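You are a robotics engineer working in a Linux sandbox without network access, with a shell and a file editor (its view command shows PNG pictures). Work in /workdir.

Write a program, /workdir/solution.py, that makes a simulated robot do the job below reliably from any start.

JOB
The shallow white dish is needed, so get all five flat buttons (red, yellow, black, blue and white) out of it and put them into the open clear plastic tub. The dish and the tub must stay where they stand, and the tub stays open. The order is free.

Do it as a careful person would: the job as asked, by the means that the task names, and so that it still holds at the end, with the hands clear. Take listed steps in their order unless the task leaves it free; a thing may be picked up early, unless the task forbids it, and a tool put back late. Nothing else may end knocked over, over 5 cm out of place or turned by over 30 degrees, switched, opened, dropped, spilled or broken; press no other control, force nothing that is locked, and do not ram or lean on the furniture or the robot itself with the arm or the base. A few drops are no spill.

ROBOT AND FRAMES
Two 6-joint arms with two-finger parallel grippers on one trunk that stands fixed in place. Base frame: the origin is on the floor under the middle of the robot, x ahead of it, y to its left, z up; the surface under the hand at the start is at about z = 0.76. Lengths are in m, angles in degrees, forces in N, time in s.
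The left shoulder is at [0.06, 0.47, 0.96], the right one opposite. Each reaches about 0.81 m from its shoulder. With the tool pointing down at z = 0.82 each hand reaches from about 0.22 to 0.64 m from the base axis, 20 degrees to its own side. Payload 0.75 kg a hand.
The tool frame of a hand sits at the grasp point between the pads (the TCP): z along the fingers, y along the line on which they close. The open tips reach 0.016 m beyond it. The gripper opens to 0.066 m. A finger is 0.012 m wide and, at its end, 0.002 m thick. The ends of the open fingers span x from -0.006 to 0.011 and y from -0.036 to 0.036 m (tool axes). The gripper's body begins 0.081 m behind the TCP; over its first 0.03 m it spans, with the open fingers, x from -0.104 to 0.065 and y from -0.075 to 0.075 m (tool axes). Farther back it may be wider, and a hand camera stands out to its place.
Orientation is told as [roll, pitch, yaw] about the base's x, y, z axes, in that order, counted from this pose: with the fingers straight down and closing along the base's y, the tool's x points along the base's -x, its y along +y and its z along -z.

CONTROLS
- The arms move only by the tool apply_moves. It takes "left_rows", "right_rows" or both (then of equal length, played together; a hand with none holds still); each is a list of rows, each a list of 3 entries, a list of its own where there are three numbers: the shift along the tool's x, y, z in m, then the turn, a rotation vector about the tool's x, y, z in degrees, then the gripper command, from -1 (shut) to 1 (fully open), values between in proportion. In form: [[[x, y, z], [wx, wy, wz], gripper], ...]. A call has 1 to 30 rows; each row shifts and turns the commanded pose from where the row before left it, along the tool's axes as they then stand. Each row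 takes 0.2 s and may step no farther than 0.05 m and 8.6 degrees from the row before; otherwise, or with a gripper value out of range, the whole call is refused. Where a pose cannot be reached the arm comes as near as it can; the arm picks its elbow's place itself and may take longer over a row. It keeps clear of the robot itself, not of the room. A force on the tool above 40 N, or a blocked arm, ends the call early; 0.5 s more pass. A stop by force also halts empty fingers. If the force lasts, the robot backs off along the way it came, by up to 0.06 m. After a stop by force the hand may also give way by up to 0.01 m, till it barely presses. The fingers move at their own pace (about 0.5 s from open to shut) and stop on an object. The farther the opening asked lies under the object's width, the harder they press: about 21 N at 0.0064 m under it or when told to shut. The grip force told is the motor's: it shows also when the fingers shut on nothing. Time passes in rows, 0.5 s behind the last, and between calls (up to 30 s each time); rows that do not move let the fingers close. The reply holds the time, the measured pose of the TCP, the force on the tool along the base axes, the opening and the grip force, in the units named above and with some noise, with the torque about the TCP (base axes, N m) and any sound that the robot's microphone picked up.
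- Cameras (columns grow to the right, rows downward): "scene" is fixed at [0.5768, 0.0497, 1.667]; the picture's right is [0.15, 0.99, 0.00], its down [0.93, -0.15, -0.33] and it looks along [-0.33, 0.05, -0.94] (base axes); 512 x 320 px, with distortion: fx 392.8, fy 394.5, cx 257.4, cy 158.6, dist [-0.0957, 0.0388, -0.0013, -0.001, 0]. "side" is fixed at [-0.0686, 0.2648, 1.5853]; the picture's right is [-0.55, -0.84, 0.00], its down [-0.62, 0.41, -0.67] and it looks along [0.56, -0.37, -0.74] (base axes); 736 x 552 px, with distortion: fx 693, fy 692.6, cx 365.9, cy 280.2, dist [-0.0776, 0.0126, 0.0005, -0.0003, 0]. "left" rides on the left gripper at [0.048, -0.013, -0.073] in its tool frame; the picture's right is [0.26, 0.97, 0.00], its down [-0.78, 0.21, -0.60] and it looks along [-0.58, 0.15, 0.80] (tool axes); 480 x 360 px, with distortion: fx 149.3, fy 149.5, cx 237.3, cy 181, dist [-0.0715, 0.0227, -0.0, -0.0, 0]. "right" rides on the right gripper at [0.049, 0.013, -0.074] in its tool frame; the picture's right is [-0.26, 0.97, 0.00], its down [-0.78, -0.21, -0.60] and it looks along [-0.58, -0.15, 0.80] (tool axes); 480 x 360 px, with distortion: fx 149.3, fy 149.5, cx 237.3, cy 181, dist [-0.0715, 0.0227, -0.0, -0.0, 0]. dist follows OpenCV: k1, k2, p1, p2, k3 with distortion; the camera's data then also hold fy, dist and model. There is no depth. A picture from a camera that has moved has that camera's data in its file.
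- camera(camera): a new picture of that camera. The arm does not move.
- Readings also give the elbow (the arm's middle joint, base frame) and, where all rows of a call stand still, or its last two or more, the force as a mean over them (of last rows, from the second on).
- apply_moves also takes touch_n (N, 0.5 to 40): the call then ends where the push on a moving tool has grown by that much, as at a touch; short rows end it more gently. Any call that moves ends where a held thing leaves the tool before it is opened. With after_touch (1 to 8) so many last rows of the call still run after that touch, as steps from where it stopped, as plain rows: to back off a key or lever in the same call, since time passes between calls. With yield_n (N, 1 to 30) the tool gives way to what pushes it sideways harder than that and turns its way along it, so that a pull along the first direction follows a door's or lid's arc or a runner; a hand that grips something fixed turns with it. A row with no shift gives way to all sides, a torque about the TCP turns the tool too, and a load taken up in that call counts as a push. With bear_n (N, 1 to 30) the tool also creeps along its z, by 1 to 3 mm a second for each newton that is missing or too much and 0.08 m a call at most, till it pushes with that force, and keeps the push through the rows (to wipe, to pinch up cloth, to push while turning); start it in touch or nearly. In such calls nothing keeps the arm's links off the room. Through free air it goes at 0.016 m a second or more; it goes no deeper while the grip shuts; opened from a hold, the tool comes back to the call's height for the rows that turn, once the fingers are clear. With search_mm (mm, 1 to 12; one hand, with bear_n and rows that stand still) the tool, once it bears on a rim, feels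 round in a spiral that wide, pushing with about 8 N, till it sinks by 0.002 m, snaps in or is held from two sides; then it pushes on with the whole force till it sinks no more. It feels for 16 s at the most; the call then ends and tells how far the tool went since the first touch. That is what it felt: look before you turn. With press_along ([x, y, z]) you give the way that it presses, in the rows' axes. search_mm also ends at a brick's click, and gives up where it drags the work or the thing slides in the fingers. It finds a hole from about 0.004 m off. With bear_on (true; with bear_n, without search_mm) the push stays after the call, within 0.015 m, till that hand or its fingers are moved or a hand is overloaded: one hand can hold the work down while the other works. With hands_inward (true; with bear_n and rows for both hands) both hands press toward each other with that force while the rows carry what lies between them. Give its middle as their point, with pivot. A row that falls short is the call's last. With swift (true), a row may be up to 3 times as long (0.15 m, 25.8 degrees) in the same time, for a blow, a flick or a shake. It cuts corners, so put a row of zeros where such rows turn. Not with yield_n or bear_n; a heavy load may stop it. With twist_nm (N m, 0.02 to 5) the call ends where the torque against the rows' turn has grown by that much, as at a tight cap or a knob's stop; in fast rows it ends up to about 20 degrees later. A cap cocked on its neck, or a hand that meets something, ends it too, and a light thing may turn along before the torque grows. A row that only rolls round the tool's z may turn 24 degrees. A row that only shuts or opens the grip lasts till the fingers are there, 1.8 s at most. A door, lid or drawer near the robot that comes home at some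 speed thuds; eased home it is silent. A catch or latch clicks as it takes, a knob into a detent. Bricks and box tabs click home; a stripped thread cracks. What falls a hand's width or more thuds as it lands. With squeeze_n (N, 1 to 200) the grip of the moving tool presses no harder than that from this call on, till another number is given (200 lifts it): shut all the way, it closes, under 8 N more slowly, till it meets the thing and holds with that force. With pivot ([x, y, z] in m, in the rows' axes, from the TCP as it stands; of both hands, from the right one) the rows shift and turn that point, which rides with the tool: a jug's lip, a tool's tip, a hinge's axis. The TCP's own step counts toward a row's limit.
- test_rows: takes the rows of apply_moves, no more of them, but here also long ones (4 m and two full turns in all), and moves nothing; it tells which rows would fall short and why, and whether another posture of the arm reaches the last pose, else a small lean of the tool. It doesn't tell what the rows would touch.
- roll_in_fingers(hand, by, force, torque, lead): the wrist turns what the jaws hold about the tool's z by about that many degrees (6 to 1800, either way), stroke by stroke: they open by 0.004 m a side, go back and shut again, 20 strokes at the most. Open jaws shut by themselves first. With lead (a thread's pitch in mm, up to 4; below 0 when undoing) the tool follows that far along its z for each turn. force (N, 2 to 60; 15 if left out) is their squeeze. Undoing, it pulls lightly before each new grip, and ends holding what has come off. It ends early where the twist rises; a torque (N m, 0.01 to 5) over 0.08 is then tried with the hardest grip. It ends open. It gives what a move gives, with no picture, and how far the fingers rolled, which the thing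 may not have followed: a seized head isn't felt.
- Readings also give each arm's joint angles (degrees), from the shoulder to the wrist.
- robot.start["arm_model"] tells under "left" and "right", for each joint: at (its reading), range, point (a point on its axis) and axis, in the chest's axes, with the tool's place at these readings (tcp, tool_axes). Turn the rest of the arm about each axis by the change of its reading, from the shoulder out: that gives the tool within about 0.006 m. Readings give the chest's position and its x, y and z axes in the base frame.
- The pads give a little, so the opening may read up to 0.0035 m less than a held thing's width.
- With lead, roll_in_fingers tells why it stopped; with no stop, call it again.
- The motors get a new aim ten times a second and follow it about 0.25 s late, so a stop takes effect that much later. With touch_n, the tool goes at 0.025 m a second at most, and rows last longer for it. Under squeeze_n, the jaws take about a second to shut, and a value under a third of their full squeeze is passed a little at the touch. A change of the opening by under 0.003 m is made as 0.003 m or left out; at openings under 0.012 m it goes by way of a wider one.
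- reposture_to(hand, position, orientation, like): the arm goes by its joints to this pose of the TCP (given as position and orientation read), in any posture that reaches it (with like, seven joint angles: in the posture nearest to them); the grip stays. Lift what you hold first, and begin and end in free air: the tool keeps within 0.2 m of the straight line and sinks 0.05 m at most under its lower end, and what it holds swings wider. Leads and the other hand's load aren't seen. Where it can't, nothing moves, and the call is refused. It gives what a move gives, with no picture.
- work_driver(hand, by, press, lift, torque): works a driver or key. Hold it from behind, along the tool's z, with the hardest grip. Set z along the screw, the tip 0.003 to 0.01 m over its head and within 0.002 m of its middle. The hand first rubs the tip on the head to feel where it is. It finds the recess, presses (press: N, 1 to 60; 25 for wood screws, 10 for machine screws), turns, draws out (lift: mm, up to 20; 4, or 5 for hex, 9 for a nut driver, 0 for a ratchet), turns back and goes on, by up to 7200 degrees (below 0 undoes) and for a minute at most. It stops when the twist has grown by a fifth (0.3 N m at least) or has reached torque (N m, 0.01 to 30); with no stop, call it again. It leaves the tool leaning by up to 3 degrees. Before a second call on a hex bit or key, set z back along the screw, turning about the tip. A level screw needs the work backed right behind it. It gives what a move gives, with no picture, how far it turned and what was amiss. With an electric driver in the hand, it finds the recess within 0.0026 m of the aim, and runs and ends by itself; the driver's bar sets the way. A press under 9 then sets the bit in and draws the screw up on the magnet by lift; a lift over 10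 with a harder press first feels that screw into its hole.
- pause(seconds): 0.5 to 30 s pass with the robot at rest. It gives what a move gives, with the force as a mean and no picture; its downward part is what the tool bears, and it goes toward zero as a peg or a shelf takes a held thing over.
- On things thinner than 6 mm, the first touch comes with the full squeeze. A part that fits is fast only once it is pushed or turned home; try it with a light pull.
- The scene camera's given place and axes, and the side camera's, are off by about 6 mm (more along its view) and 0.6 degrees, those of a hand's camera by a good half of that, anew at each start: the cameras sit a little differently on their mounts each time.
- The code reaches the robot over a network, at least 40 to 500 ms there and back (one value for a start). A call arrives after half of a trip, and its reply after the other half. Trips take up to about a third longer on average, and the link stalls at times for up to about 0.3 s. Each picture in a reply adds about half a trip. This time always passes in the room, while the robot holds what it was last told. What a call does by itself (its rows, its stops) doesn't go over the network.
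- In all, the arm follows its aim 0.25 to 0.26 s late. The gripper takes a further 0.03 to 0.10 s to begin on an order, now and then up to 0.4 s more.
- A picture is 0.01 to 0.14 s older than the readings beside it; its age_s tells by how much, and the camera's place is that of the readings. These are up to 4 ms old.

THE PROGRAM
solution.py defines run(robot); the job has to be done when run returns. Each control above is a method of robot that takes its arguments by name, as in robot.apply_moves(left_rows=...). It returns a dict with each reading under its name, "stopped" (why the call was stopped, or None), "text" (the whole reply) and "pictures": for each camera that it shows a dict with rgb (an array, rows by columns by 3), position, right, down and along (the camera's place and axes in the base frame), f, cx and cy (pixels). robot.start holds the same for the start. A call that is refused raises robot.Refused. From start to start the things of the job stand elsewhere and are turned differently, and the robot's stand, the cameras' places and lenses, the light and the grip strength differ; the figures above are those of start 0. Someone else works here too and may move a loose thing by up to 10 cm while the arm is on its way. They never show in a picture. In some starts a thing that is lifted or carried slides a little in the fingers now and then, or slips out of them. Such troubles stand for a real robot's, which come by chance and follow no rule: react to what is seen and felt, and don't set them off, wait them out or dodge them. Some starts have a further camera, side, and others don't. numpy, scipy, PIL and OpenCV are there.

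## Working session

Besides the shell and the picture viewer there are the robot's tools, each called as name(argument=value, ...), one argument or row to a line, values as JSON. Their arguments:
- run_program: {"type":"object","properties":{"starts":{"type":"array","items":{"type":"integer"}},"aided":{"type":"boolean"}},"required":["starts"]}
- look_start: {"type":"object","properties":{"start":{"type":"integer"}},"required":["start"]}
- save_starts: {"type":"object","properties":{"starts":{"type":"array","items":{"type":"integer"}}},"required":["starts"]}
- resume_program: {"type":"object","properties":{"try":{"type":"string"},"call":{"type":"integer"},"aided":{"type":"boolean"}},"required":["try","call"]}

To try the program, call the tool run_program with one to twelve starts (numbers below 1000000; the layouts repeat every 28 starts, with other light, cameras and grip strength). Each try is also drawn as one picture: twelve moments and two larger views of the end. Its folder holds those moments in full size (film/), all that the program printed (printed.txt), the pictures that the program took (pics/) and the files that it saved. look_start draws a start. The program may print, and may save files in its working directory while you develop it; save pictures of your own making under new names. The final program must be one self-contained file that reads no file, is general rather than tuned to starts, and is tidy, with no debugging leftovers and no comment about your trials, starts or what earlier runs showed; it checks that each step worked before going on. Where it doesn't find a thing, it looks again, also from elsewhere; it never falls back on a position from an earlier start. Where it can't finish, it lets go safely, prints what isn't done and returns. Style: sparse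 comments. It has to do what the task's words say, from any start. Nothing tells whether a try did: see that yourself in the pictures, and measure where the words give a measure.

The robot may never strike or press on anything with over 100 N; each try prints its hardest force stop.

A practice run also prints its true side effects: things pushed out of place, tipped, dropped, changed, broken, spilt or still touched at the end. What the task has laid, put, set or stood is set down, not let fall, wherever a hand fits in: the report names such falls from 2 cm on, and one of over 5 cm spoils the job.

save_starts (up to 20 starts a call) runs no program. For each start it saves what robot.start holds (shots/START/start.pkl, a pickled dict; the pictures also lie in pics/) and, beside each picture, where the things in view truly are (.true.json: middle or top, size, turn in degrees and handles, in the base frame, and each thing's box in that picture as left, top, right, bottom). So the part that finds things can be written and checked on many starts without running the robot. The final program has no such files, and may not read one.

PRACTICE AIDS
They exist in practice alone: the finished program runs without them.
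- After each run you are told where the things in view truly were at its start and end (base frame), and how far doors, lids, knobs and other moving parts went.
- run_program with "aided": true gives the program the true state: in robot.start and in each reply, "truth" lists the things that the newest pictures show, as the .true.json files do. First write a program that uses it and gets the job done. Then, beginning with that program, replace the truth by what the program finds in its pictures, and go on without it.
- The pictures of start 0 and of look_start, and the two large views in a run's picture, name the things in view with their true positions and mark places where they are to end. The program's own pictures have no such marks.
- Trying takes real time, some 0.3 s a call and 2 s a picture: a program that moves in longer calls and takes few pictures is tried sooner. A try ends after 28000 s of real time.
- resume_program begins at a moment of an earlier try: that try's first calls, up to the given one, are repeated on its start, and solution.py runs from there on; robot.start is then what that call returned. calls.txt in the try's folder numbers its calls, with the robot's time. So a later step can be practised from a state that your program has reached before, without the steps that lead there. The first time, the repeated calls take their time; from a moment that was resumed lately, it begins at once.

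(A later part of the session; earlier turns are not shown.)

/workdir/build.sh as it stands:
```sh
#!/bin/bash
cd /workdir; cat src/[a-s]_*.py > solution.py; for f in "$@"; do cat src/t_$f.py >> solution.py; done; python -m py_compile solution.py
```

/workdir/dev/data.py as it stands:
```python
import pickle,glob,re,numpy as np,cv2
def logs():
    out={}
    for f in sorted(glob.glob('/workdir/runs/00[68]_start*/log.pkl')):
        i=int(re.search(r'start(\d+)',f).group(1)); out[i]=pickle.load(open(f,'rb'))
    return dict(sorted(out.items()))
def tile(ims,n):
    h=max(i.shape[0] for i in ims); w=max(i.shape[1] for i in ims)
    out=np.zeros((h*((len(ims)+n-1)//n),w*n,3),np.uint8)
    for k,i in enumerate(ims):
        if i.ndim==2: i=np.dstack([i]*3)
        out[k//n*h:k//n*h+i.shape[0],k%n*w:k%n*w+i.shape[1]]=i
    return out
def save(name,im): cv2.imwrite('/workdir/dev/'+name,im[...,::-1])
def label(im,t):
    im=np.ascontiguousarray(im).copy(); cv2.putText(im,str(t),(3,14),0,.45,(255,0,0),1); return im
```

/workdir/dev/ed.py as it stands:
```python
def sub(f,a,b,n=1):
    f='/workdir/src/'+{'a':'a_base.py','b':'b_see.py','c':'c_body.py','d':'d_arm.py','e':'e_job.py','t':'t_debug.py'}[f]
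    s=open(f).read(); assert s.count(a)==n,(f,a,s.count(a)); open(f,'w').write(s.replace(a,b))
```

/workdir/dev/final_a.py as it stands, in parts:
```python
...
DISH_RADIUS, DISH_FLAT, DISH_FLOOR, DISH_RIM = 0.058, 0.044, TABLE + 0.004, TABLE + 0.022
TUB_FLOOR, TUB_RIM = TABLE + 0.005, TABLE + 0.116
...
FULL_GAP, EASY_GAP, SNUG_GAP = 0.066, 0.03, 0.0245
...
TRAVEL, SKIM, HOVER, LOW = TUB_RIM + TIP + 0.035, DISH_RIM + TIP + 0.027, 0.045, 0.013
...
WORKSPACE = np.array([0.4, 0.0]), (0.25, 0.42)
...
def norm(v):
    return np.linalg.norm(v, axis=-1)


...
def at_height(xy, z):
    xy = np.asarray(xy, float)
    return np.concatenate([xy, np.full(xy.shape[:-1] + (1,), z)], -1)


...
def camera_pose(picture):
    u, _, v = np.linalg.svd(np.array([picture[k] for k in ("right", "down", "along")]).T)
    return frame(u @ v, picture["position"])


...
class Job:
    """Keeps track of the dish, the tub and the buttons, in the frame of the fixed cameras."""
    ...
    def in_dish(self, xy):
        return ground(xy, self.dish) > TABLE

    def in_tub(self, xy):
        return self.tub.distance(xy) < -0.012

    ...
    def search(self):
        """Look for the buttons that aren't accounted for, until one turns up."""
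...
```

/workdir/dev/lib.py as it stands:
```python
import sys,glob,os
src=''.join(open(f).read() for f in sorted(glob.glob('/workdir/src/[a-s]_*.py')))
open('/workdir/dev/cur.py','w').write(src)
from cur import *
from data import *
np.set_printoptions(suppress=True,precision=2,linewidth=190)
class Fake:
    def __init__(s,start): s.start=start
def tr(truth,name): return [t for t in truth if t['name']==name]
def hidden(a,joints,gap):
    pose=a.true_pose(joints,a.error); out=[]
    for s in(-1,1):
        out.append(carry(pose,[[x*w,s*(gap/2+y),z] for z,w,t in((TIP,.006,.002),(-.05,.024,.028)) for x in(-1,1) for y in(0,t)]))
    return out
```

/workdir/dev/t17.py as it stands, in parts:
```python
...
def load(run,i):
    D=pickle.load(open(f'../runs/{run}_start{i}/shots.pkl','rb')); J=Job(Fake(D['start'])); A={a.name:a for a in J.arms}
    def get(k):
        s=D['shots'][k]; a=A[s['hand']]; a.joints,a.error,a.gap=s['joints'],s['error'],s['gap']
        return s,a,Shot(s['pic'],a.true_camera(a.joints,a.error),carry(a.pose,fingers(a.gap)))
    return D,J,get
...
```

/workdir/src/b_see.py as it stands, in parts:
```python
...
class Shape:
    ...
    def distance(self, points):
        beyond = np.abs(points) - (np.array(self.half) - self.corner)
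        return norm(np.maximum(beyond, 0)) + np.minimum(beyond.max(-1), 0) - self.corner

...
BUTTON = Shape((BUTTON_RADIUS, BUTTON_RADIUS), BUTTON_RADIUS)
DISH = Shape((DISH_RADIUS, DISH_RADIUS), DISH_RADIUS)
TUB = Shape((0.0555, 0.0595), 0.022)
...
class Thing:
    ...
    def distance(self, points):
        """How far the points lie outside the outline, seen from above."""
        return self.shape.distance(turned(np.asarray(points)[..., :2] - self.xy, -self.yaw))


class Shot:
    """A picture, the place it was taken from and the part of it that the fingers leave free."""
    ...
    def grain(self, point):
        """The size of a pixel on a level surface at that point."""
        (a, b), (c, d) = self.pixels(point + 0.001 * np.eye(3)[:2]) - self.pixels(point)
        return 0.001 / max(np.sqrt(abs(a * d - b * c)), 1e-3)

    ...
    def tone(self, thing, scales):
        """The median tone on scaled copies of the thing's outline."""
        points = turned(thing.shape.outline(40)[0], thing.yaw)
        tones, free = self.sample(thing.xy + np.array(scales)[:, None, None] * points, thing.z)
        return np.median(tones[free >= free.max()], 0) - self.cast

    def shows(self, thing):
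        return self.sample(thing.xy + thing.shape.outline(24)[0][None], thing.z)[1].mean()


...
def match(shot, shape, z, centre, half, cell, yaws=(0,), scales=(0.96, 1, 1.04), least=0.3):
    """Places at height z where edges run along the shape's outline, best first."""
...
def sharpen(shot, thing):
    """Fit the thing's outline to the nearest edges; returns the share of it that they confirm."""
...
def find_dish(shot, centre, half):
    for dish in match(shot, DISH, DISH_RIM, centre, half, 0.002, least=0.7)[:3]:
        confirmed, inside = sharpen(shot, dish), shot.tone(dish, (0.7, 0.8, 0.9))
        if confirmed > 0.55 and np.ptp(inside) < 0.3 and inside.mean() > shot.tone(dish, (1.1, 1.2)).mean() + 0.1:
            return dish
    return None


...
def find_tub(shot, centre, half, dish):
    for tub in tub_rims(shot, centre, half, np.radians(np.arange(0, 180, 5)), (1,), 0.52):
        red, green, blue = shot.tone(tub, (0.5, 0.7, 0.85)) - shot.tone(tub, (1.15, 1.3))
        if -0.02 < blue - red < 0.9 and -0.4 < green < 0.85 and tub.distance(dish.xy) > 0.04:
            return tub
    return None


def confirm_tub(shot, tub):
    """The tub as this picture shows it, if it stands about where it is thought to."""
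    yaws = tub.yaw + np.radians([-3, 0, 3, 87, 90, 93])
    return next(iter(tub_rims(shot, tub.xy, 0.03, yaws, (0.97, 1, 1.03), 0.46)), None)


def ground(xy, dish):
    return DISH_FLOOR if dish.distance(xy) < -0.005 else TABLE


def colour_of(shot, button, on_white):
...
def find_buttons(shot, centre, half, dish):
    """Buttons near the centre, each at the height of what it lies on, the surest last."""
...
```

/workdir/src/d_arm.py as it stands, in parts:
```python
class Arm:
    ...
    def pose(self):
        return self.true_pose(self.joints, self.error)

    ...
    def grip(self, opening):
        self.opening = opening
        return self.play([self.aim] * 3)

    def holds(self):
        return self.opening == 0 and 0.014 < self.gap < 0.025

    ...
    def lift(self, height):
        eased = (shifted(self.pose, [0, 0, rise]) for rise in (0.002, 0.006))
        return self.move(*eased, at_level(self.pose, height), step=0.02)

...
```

View /workdir/runs/025_start148/film.png

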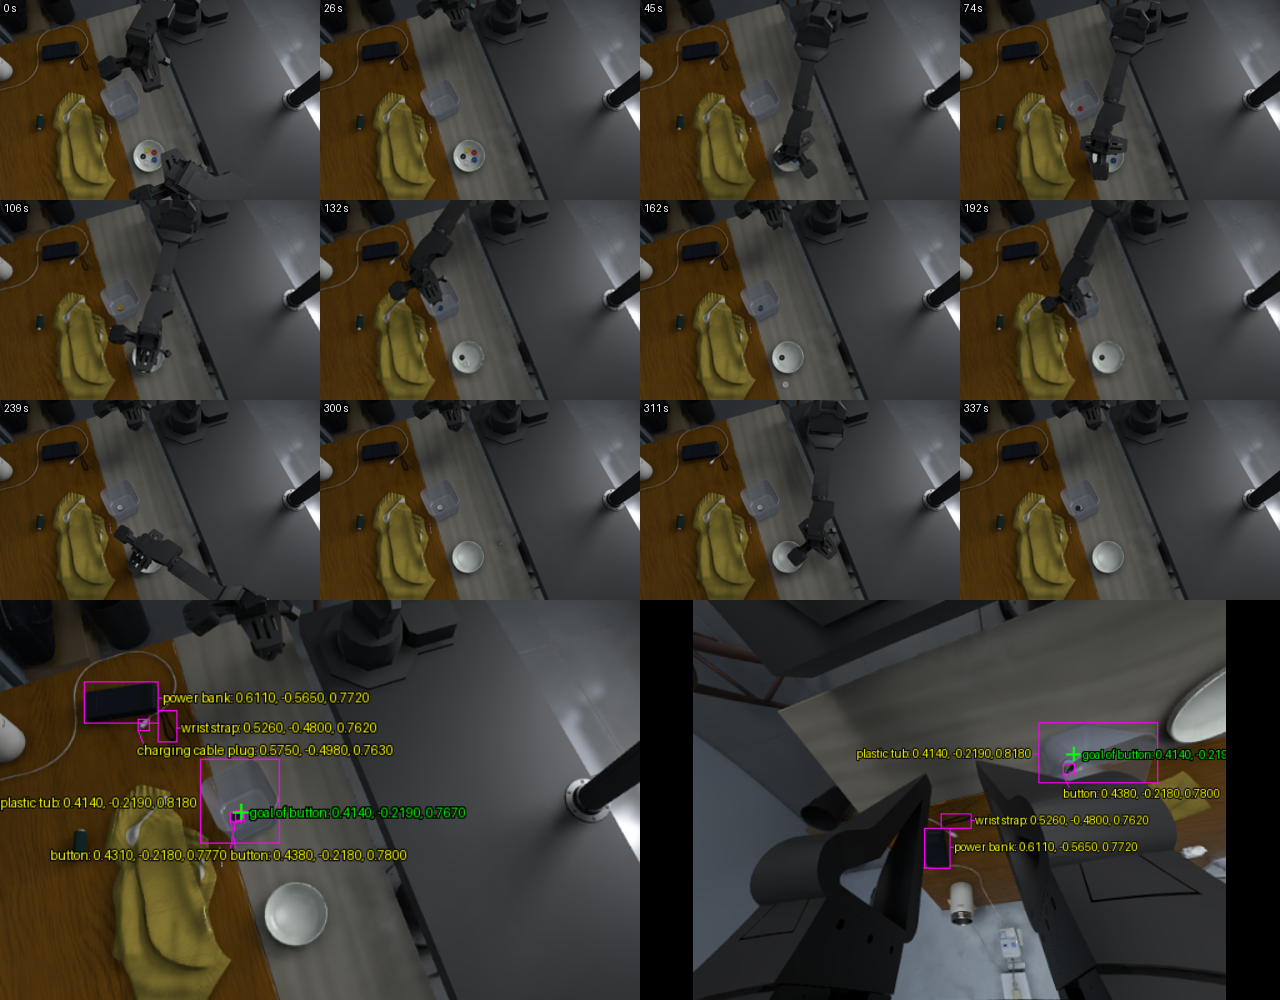

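View /workdir/runs/025_start145/film.png

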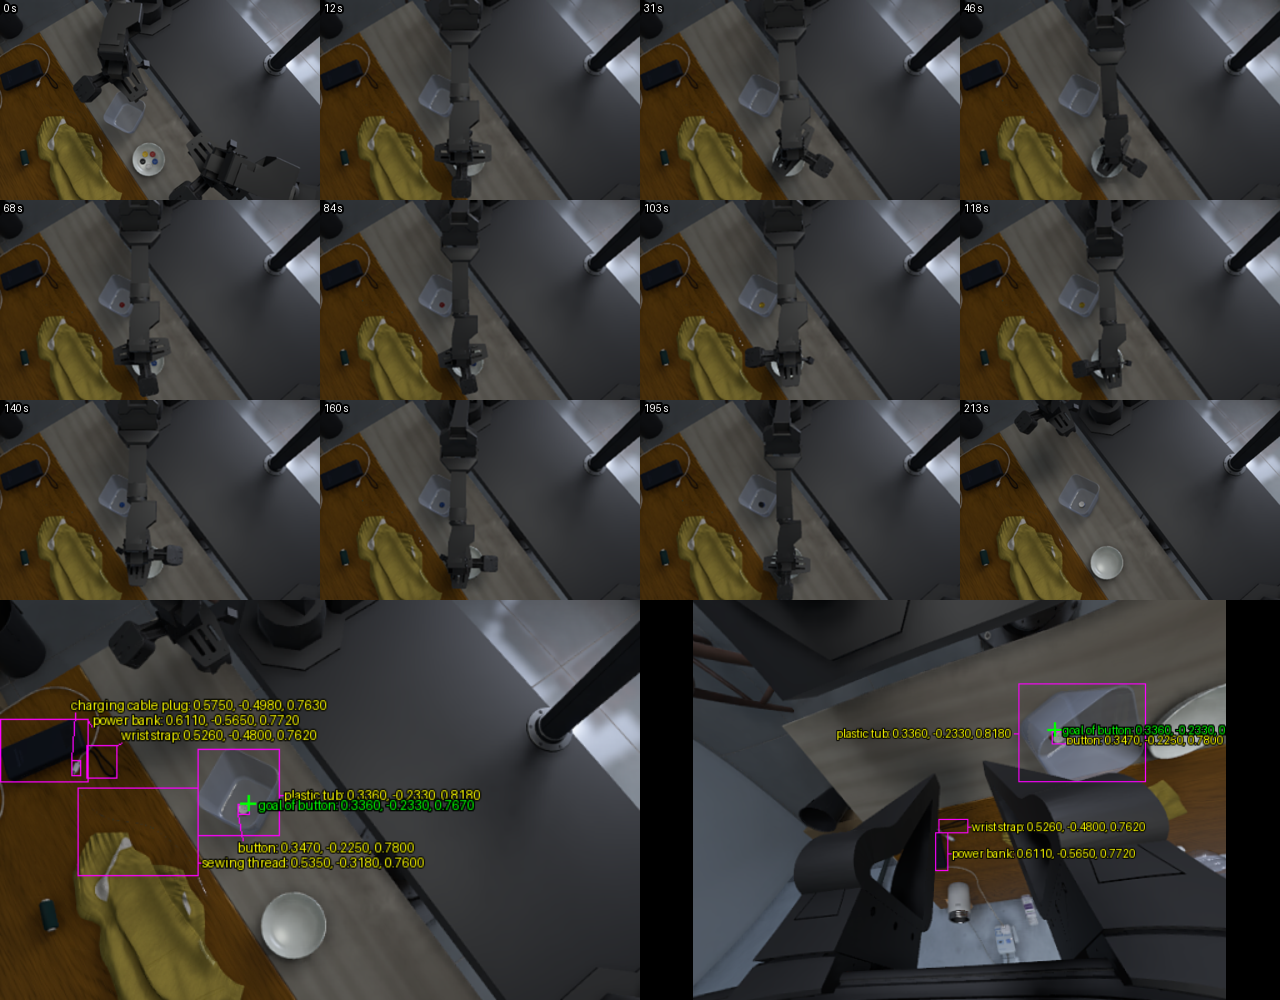

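```bash
cd /workdir/dev; head -c 700 ../runs/025_start148/pics/249_scene.json; echo; sed -n 1,4p ../runs/025_start148/calls.txt; awk '{$1="";$2="";print}' ../runs/025_start*/calls.txt | sort | uniq -c; cat > t31.py <<'E'
from lib import *
import json
from PIL import Image
run=sys.argv[1]
for d in sorted(glob.glob(f'../runs/{run}_start*')):
    first=None; msg=''; last=None; tub0=None; prev=set()
    for f in sorted(glob.glob(d+'/pics/*_scene.png'))[1:]:
        p=json.load(open(f[:-3]+'json')); p['rgb']=np.array(Image.open(f).convert('RGB'))
        s=Shot(p,camera_pose(p)); dish=find_dish(s,*((first.xy,0.12) if first else WORKSPACE))
        if not dish or s.shows(dish)<1 or dish.score<0.85: continue
        first=first or dish; last=dish
        tub=(tub0 and confirm_tub(s,tub0)) or find_tub(s,*WORKSPACE,dish)
        if not tub: continue
        if tub0 and norm(tub.xy-tub0.xy)>0.01: msg+=f" [{os.path.basename(f)[:3]} tub moved {norm(tub.xy-tub0.xy)*1000:.0f}]"
        tub0=tub
        B=[b for b in find_buttons(s,np.array([.38,0.]),(.17,.3),dish) if dish.distance(b.xy)>0 and tub.distance(b.xy)>0.0 and b.score>0.8]
        now={b.colour for b in B}
        msg+=''.join(f" {os.path.basename(f)[:3]}:{b.colour}({b.xy[0]*1000:.0f},{b.xy[1]*1000:.0f})" for b in B if b.colour not in prev); prev=now
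    print(d[-3:],f"dish drift {norm(last.xy-first.xy)*1000:.0f}",msg,flush=True)
E
timeout 550 python t31.py 025
```

```text
{"position": [0.3646, 0.1425, 1.699], "right": [-0.9448, 0.3278, 0.0], "down": [0.3065, 0.8835, -0.3542], "along": [-0.1161, -0.3346, -0.9352], "f": 392.8, "cx": 257.4, "cy": 158.6, "fy": 394.5, "dist": [-0.0957, 0.0388, -0.0013, -0.001, 0], "model": "radial", "age_s": 0.085}
1 2.4 s apply_moves
2 4.8 s apply_moves
3 4.9 s camera
4 5.9 s camera
   1847   s apply_moves
    747   s camera
145 dish drift 13  [017 tub moved 66]
146 dish drift 11  060:red(251,3) 187:yellow(257,3) 216:red(233,-55) 273:red(232,-55) 304:blue(256,10) 328:red(233,-55) 363:white(257,3) 385:red(233,-55)
148 dish drift 6  128:white(410,101)
150 dish drift 6  060:white(304,43) 165:white(303,-3) 170:black(311,-93) 247:white(301,46) 307:white(302,38)
152 dish drift 12 
153 dish drift 7 
155 dish drift 9 
156 dish drift 8  063:red(252,37) 138:blue(250,36) 208:white(248,36) 266:black(251,35) 334:yellow(254,39)
157 dish drift 8  060:red(301,23) 145:yellow(299,23) 201:blue(302,26) 258:black(300,23) 313:white(303,24)
158 dish drift 3  202:red(250,1)
160 dish drift 4 
161 dish drift 3 
```

```bash
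cd /workdir; ls runs/025_start148/pics | grep png | awk -F_ '$1>=100 && $1<=160' | tr '\n' ' '; echo; for s in 145 146 148 150 152 153 155 156 157 158 160 161; do echo -n "$s: "; ls runs/025_start$s/pics | grep png | tail -n +5 | sed -E 's/[0-9]+_(.)(.).*/\1\2/; s/sc/S/; s/si/s/; s/le/l/; s/ri/r/' | tr -d '\n'; echo; done; python - <<'E'
from PIL import Image
import glob,os
F=[f for f in sorted(glob.glob('/workdir/runs/025_start148/pics/*.png')) if 104<=int(os.path.basename(f)[:3])<=128]
print([os.path.basename(f) for f in F])
F=F[-6:]
im=Image.new('RGB',(1260,600))
for k,f in enumerate(F): im.paste(Image.open(f).convert('RGB').resize((420,300)),(420*(k%3),300*(k//3)))
im.save('/workdir/dev/v.png')
E
```

```text
104_right.png 106_scene.png 108_right.png 111_right.png 112_scene.png 114_right.png 128_scene.png 129_scene.png 131_right.png 133_right.png 134_scene.png 136_right.png 148_right.png 153_right.png 155_scene.png 157_right.png 159_right.png 
145: SSrrrrSrrSrrrSrrSrrrSrrSrrrSrrSrrrrSrrSrrrS
146: SSllllSllSllSrrrrrSrrSrSSsrSSslrrrrrSSslrrrrlSSslrrrrllSllSrrSrrrSllSllSrrSrrrSllSllSrrSrrrSllSllSrrSrrrSrrSrrrS
148: SSrrrrSrrSrrrSrrSrrrSrrSrrrSrrSrSSrrSrrrSrrSllllSllSllSrrSrSSsrrSrrrS
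150: SSllllSllSllSrrrrrSrrSrrrSrrSrrrSllSllSrrSrSrSSrrSrrrSllSllSrrSrrrSllSllSrrSrrrS
152: SSllllSllSlllSllSlllSllSlllSllSlllSllSlllS
153: SSllllSllSlllSllSlllSllSlllSllSllllSllSlllS
155: SSllllSllSlllSllSlllSllSlllSllSllllSllSllSlllS
156: SSllllSllSlSlSrrrrrSrrSrrrSllSllSrrSrrrSllSlSllSllSrrSrrrSllSllSrrSrrrSrrSSSllSllSrrSrrrS
157: SSllllSllSllSrrrrrSrrSrrrSllSllllSrrSrrrSllSllSrrSrrrSllSllSrrSrrrSllSllSrrSrrrS
158: SSrrrrSrrSSSrrSrrrSrrSrrrSrrSrrrSrrSrrrSllllSllSllSrrSrrrS
160: SSllllSllSlllSllSllllSllSlllSllSlllSllSlllS
161: SSllllSllSlllSllSlllSllSlllSllSlllSllSlllS
['104_right.png', '106_scene.png', '108_right.png', '111_right.png', '112_scene.png', '114_right.png', '128_scene.png']
```

View /workdir/dev/v.png

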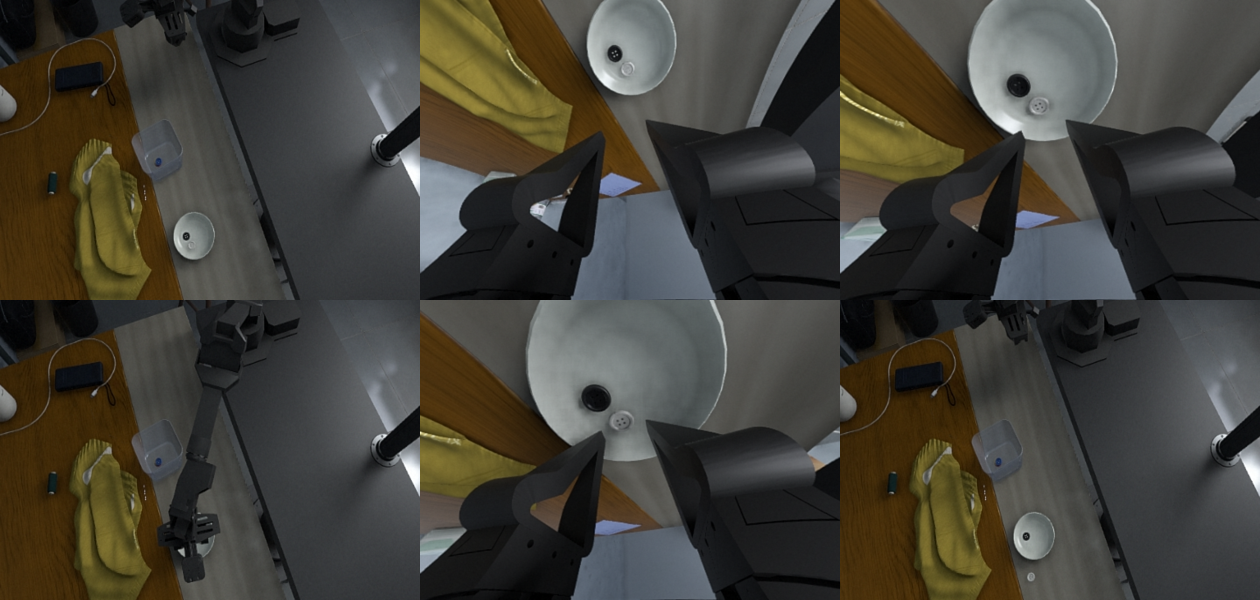

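```bash
cd /workdir; ls runs/025_start146/pics | grep png | sed -n 17,62p | sed 's/.png//' | tr '\n' ' '; echo; ls runs/025_start150/pics | grep png | sed -n 44,62p | sed 's/.png//'| tr '\n' ' '; echo;  python - <<'E'
from PIL import Image, ImageDraw
import glob,os
def pick(s,lo,hi,cam): return [f for f in sorted(glob.glob(f'/workdir/runs/025_start{s}/pics/*_{cam}.png')) if lo<=int(os.path.basename(f)[:3])<=hi]
F=pick(146,75,190,'scene'); print([os.path.basename(f)[:3] for f in F])
G=pick(150,160,235,'scene'); print([os.path.basename(f)[:3] for f in G])
H=pick(148,215,230,'scene'); print([os.path.basename(f)[:3] for f in H])
L=[F[k] for k in (0,2,4,6,8,-1)]+[G[k] for k in (0,2,3)]
im=Image.new('RGB',(1536,960))
for k,f in enumerate(L):
    a=Image.open(f).convert('RGB'); ImageDraw.Draw(a).text((4,4),f.split('/')[-3][-3:]+' '+os.path.basename(f)[:3],fill='yellow'); im.paste(a,(512*(k%3),320*(k//3)))
im.save('/workdir/dev/v.png')
E
```

```text
060_scene 063_right 065_right 068_right 070_right 073_right 075_scene 078_right 081_right 084_scene 087_right 090_scene 091_scene 092_side 095_right 097_scene 098_scene 099_side 101_left 105_right 107_right 109_right 111_right 114_right 116_scene 117_scene 118_side 120_left 124_right 126_right 128_right 130_right 134_left 137_scene 138_scene 139_side 141_left 144_right 147_right 149_right 151_right 155_left 157_left 158_scene 160_left 185_left 
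167_right 169_right 170_scene 172_right 184_scene 186_right 188_scene 189_scene 191_right 193_right 194_scene 196_right 207_right 211_right 213_scene 215_left 217_left 218_scene 220_left 
['075', '084', '090', '091', '097', '098', '116', '117', '137', '138', '158', '187']
['165', '170', '184', '188', '189', '194', '213', '218']
['218', '222', '223', '230']
```

View /workdir/dev/v.png

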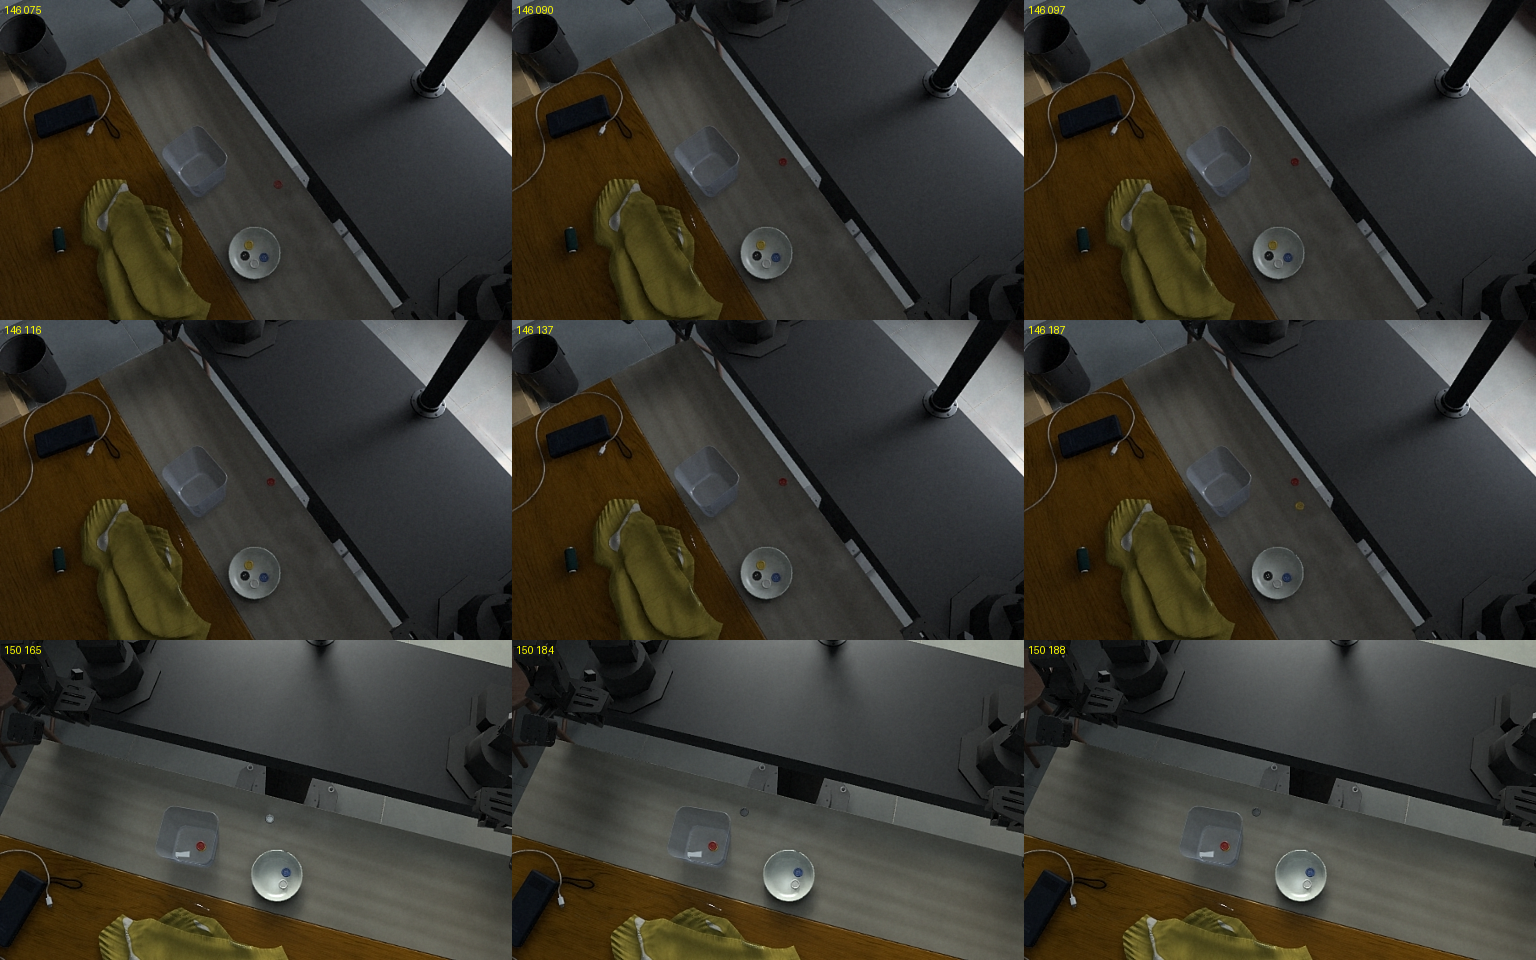

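```bash
cd /workdir/dev; cat > t32.py <<'E'
from lib import *
import json
from PIL import Image, ImageDraw
def shot(run,n):
    f=glob.glob(f'../runs/{run}/pics/{n:03d}_*.png')[0]
    p=json.load(open(f[:-3]+'json')); p['rgb']=np.array(Image.open(f).convert('RGB')); return p,Shot(p,camera_pose(p))
def probe(run,ns,xy,out):
    im=Image.new('RGB',(4*360,270*((len(ns)+3)//4)))
    for k,n in enumerate(ns):
        p,s=shot(run,n); z=0.762; msg=''
        cell=float(np.clip(0.7*s.grain(at_height(xy,z)),0.001,0.0014))
        for b in match(s,BUTTON,z,np.array(xy),0.07,cell,scales=(0.92,1,1.08),least=0.4)[:2]:
            c=sharpen(s,b); msg+=f" | {np.round(b.xy*1000)} m{b.score:.2f} c{c:.2f} sc{b.scale:.2f} {colour_of(s,b,False)} {s.tone(b,(.5,.7,.85))} out {s.tone(b,(1.25,1.4)).mean():.2f}"
        print(n,f"z{s.pose[2,3]:.2f}",msg)
        a=Image.fromarray(np.uint8(255*(p['rgb']/255)**0.7)).resize((360,270)); ImageDraw.Draw(a).text((4,4),str(n),fill='yellow'); im.paste(a,(360*(k%4),270*(k//4)))
    im.save(out)
if __name__=='__main__':
    probe('025_start146',[78,81,87,95,111,114,130,134],(0.24,-0.04),'v.png')
    probe('025_start150',[167,169,172,186,191,193,196],(0.311,-0.093),'v2.png')
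E
python t32.py
```

```text
78 z1.00  | [253. -19.] m0.93 c1.00 sc0.97 red [4.19 3.41 3.45] out 4.04 | [192.  12.] m0.59 c0.88 sc1.24 white [4.97 5.01 5.11] out 4.58
81 z0.89  | [234. -72.] m0.92 c0.97 sc0.88 red [4.68 4.08 4.14] out 4.40 | [196. -12.] m0.55 c0.78 sc1.03 black [3.22 3.3  3.43] out 3.76
87 z0.99  | [230. -75.] m0.86 c1.00 sc0.99 white [4.79 4.63 4.68] out 4.34 | [189. -93.] m0.58 c0.81 sc1.03 white [5.11 5.16 5.26] out 4.85
95 z0.99  | [230. -75.] m0.95 c0.94 sc0.96 white [5.07 4.94 4.99] out 4.41 | [ 187. -104.] m0.60 c0.88 sc1.20 white [5.14 5.19 5.29] out 4.81
111 z1.00  | [228. -77.] m0.92 c0.97 sc1.01 red [4.68 3.84 3.84] out 4.51
114 z0.99  | [229. -75.] m0.94 c0.97 sc0.93 white [4.98 4.82 4.87] out 4.38 | [189. -23.] m0.55 c0.91 sc1.25 white [5.23 5.28 5.35] out 4.95
130 z1.00  | [228. -78.] m0.95 c0.97 sc0.99 red [4.46 3.6  3.6 ] out 4.34 | [185. -26.] m0.41 c0.75 sc1.21 black [4.97 5.02 5.09] out 4.98
134 z1.00  | [223. -53.] m0.95 c1.00 sc0.74 white [4.78 4.63 4.69] out 4.19 | [179.  21.] m0.68 c0.88 sc1.04 white [4.97 5.02 5.12] out 4.66
167 z1.00 
169 z0.90  | [ 375. -129.] m0.41 c0.84 sc0.92 black [4.83 4.87 4.94] out 4.74
172 z0.86  | [306. -97.] m0.94 c0.97 sc1.03 black [3.2  3.21 3.26] out 4.20 | [ 376. -130.] m0.52 c0.56 sc1.07 white [4.81 4.85 4.94] out 4.71
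186 z1.00  | [ 308. -101.] m0.97 c0.97 sc1.01 black [3.33 3.34 3.34] out 4.32 | [ 372. -129.] m0.45 c0.88 sc0.90 black [4.61 4.63 4.68] out 4.53
191 z0.98  | [308. -98.] m0.95 c1.00 sc1.04 black [3.24 3.23 3.22] out 4.22
193 z0.88  | [307. -95.] m0.92 c1.00 sc1.03 black [3.27 3.3  3.33] out 4.05 | [ 374. -127.] m0.51 c0.78 sc0.99 white [4.89 4.92 4.99] out 4.67
196 z0.84  | [306. -94.] m0.86 c0.97 sc1.02 black [3.42 3.46 3.49] out 4.05 | [ 352. -119.] m0.56 c0.84 sc0.93 black [4.58 4.55 4.47] out 4.44
```

View /workdir/dev/v.png

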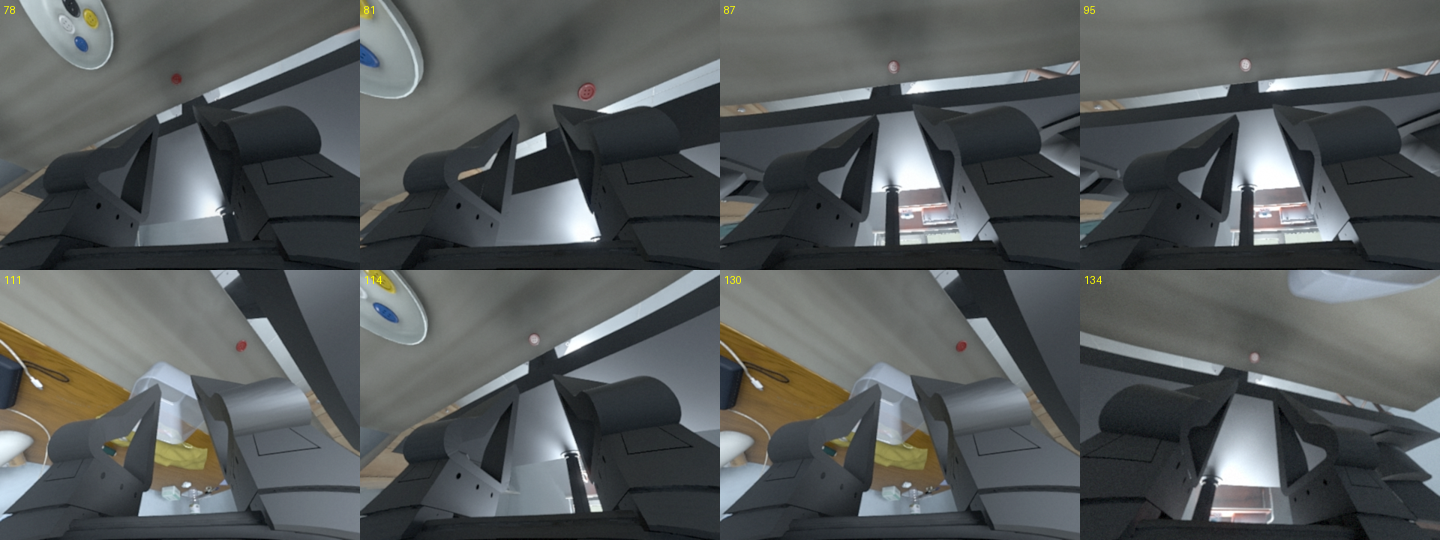

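```bash
cd /workdir; python - <<'E'
import glob,re
tot=0; miss=[]
for f in sorted(glob.glob('runs/01[459]_*/log.txt')+glob.glob('runs/024_*/log.txt')):
    looks=[]; dish=None
    for l in open(f):
        m=re.search(r'survey True dish \[(.*?), (.*?)\]',l)
        if m: looks=[]; dish=(float(m[1]),float(m[2]))
        elif '] look' in l: looks.append(l)
        m=re.search(r"pick ==== (\w+) \('(\w+)',\) -> (\w+)",l)
        if m:
            tot+=len(looks); bad=[x for x in looks if m[2] not in x]
            if bad:
                p=[re.search(m[2]+r'\[(.*?), (.*?)\]',x) for x in looks]; p=[q for q in p if q]
                where='?' if not p else 'dish' if (float(p[0][1])-dish[0])**2+(float(p[0][2])-dish[1])**2<50**2 else 'table'
                print(f.split('/')[1],m[1][0],m[2],m[3],where,len(bad),'of',len(looks),'|',bad[0].strip()[:110])
print(tot)
E
```

```text
014_start0 l yellow True dish 1 of 5 | [100 c65] look
014_start14 r blue False table 2 of 3 | [108 c62] look
014_start15 l white True dish 1 of 5 | [109 c70] look yellow[369.8, 63.9]0.96
014_start22 r white False table 1 of 3 | [294 c167] look
014_start22 r white False ? 1 of 1 | [318 c181] look
014_start9 l white False ? 1 of 1 | [150 c86] look red[406.3, 44.0]0.94 yellow[428.8, 29.0]0.97 black[449.4, 44.9]0.99
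014_start9 l white False ? 1 of 1 | [256 c149] look yellow[428.5, 28.7]0.95 black[448.7, 43.7]0.99
015_start74 r red False table 1 of 3 | [299 c173] look
015_start74 r red False ? 1 of 1 | [324 c188] look
015_start74 l white False ? 1 of 1 | [462 c270] look
015_start74 l white False ? 1 of 1 | [474 c276] look
015_start74 r white False dish 7 of 11 | [484 c282] look
019_start16 r white False table 2 of 3 | [193 c118] look
019_start86 l blue False ? 1 of 1 | [435 c297] look
019_start86 l black False dish 24 of 25 | [443 c303] look
019_start86 l black False dish 24 of 25 | [529 c361] look
019_start86 r blue False ? 1 of 1 | [617 c419] look
019_start86 r black False dish 24 of 25 | [626 c425] look
019_start86 l black False dish 24 of 25 | [719 c484] look
024_start139 r red False table 2 of 3 | [201 c122] look
1310
```

```bash
cd /workdir; rm -rf src_v4; cp -r src src_v4; cd dev; python - <<'E'
from ed import sub
sub('e','''    def look(self, arm, centre, half=0.06):''','''    def recognise(self, found):
        """The surest button of each colour. One that glare bleaches on the table is known by its place."""
        for button in found:
            known = min(self.lying.values(), key=lambda old: old.distance(button.xy), default=None)
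            if (button.colour in ("white", "black") and button.score > 0.8 and known
                    and known.distance(button.xy) < 0.025
                    and not any(self.in_dish(xy) or self.in_tub(xy) for xy in (known.xy, button.xy))):
                button.colour = known.colour
        return {button.colour: button for button in found}

    def look(self, arm, centre, half=0.06):''')
sub('e','''in {b.colour: b for b in find_buttons(shot, centre, half, self.dish)}.items():''','''in self.recognise(find_buttons(shot, centre, half, self.dish)).items():''')
sub('e','''            arm.grip(EASY_GAP)
        arm.lift(SKIM)
        if not arm.holds():
            self.look(arm, xy)
''','''            arm.grip(EASY_GAP)
            self.lying[arm.load.colour] = Thing(BUTTON, xy, ground(xy, self.dish), colour=arm.load.colour)
        arm.lift(SKIM)
        if not arm.holds():
            self.look(arm, xy)
''')
E
cat > t33.py <<'E'
from t32 import *
st=pickle.load(open('../shots/6/start.pkl','rb')); J=Job(Fake(st))
J.dish=Thing(DISH,np.array([.385,.1]),DISH_RIM); J.tub=Thing(TUB,np.array([.39,-.133]),TUB_RIM)
J.lying={'red':Thing(BUTTON,np.array([.233,-.062]),.762,colour='red'),'white':Thing(BUTTON,np.array([.394,.119]),.766,colour='white')}
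for n in (81,87,95,111,114,130):
    print(n,{c:(np.round(b.xy*1000).tolist(),round(b.score,2)) for c,b in J.recognise(find_buttons(shot('025_start146',n)[1],J.lying['red'].xy,.06,J.dish)).items()})
E
python t33.py; cd ..; ./build.sh debug
```

```text
81 {'red': ([234.0, -72.0], 0.92)}
87 {'red': ([230.0, -75.0], 0.86)}
95 {'red': ([230.0, -75.0], 0.95)}
111 {'red': ([228.0, -77.0], 0.93)}
114 {'red': ([230.0, -75.0], 0.93)}
130 {'red': ([228.0, -78.0], 0.95)}
```

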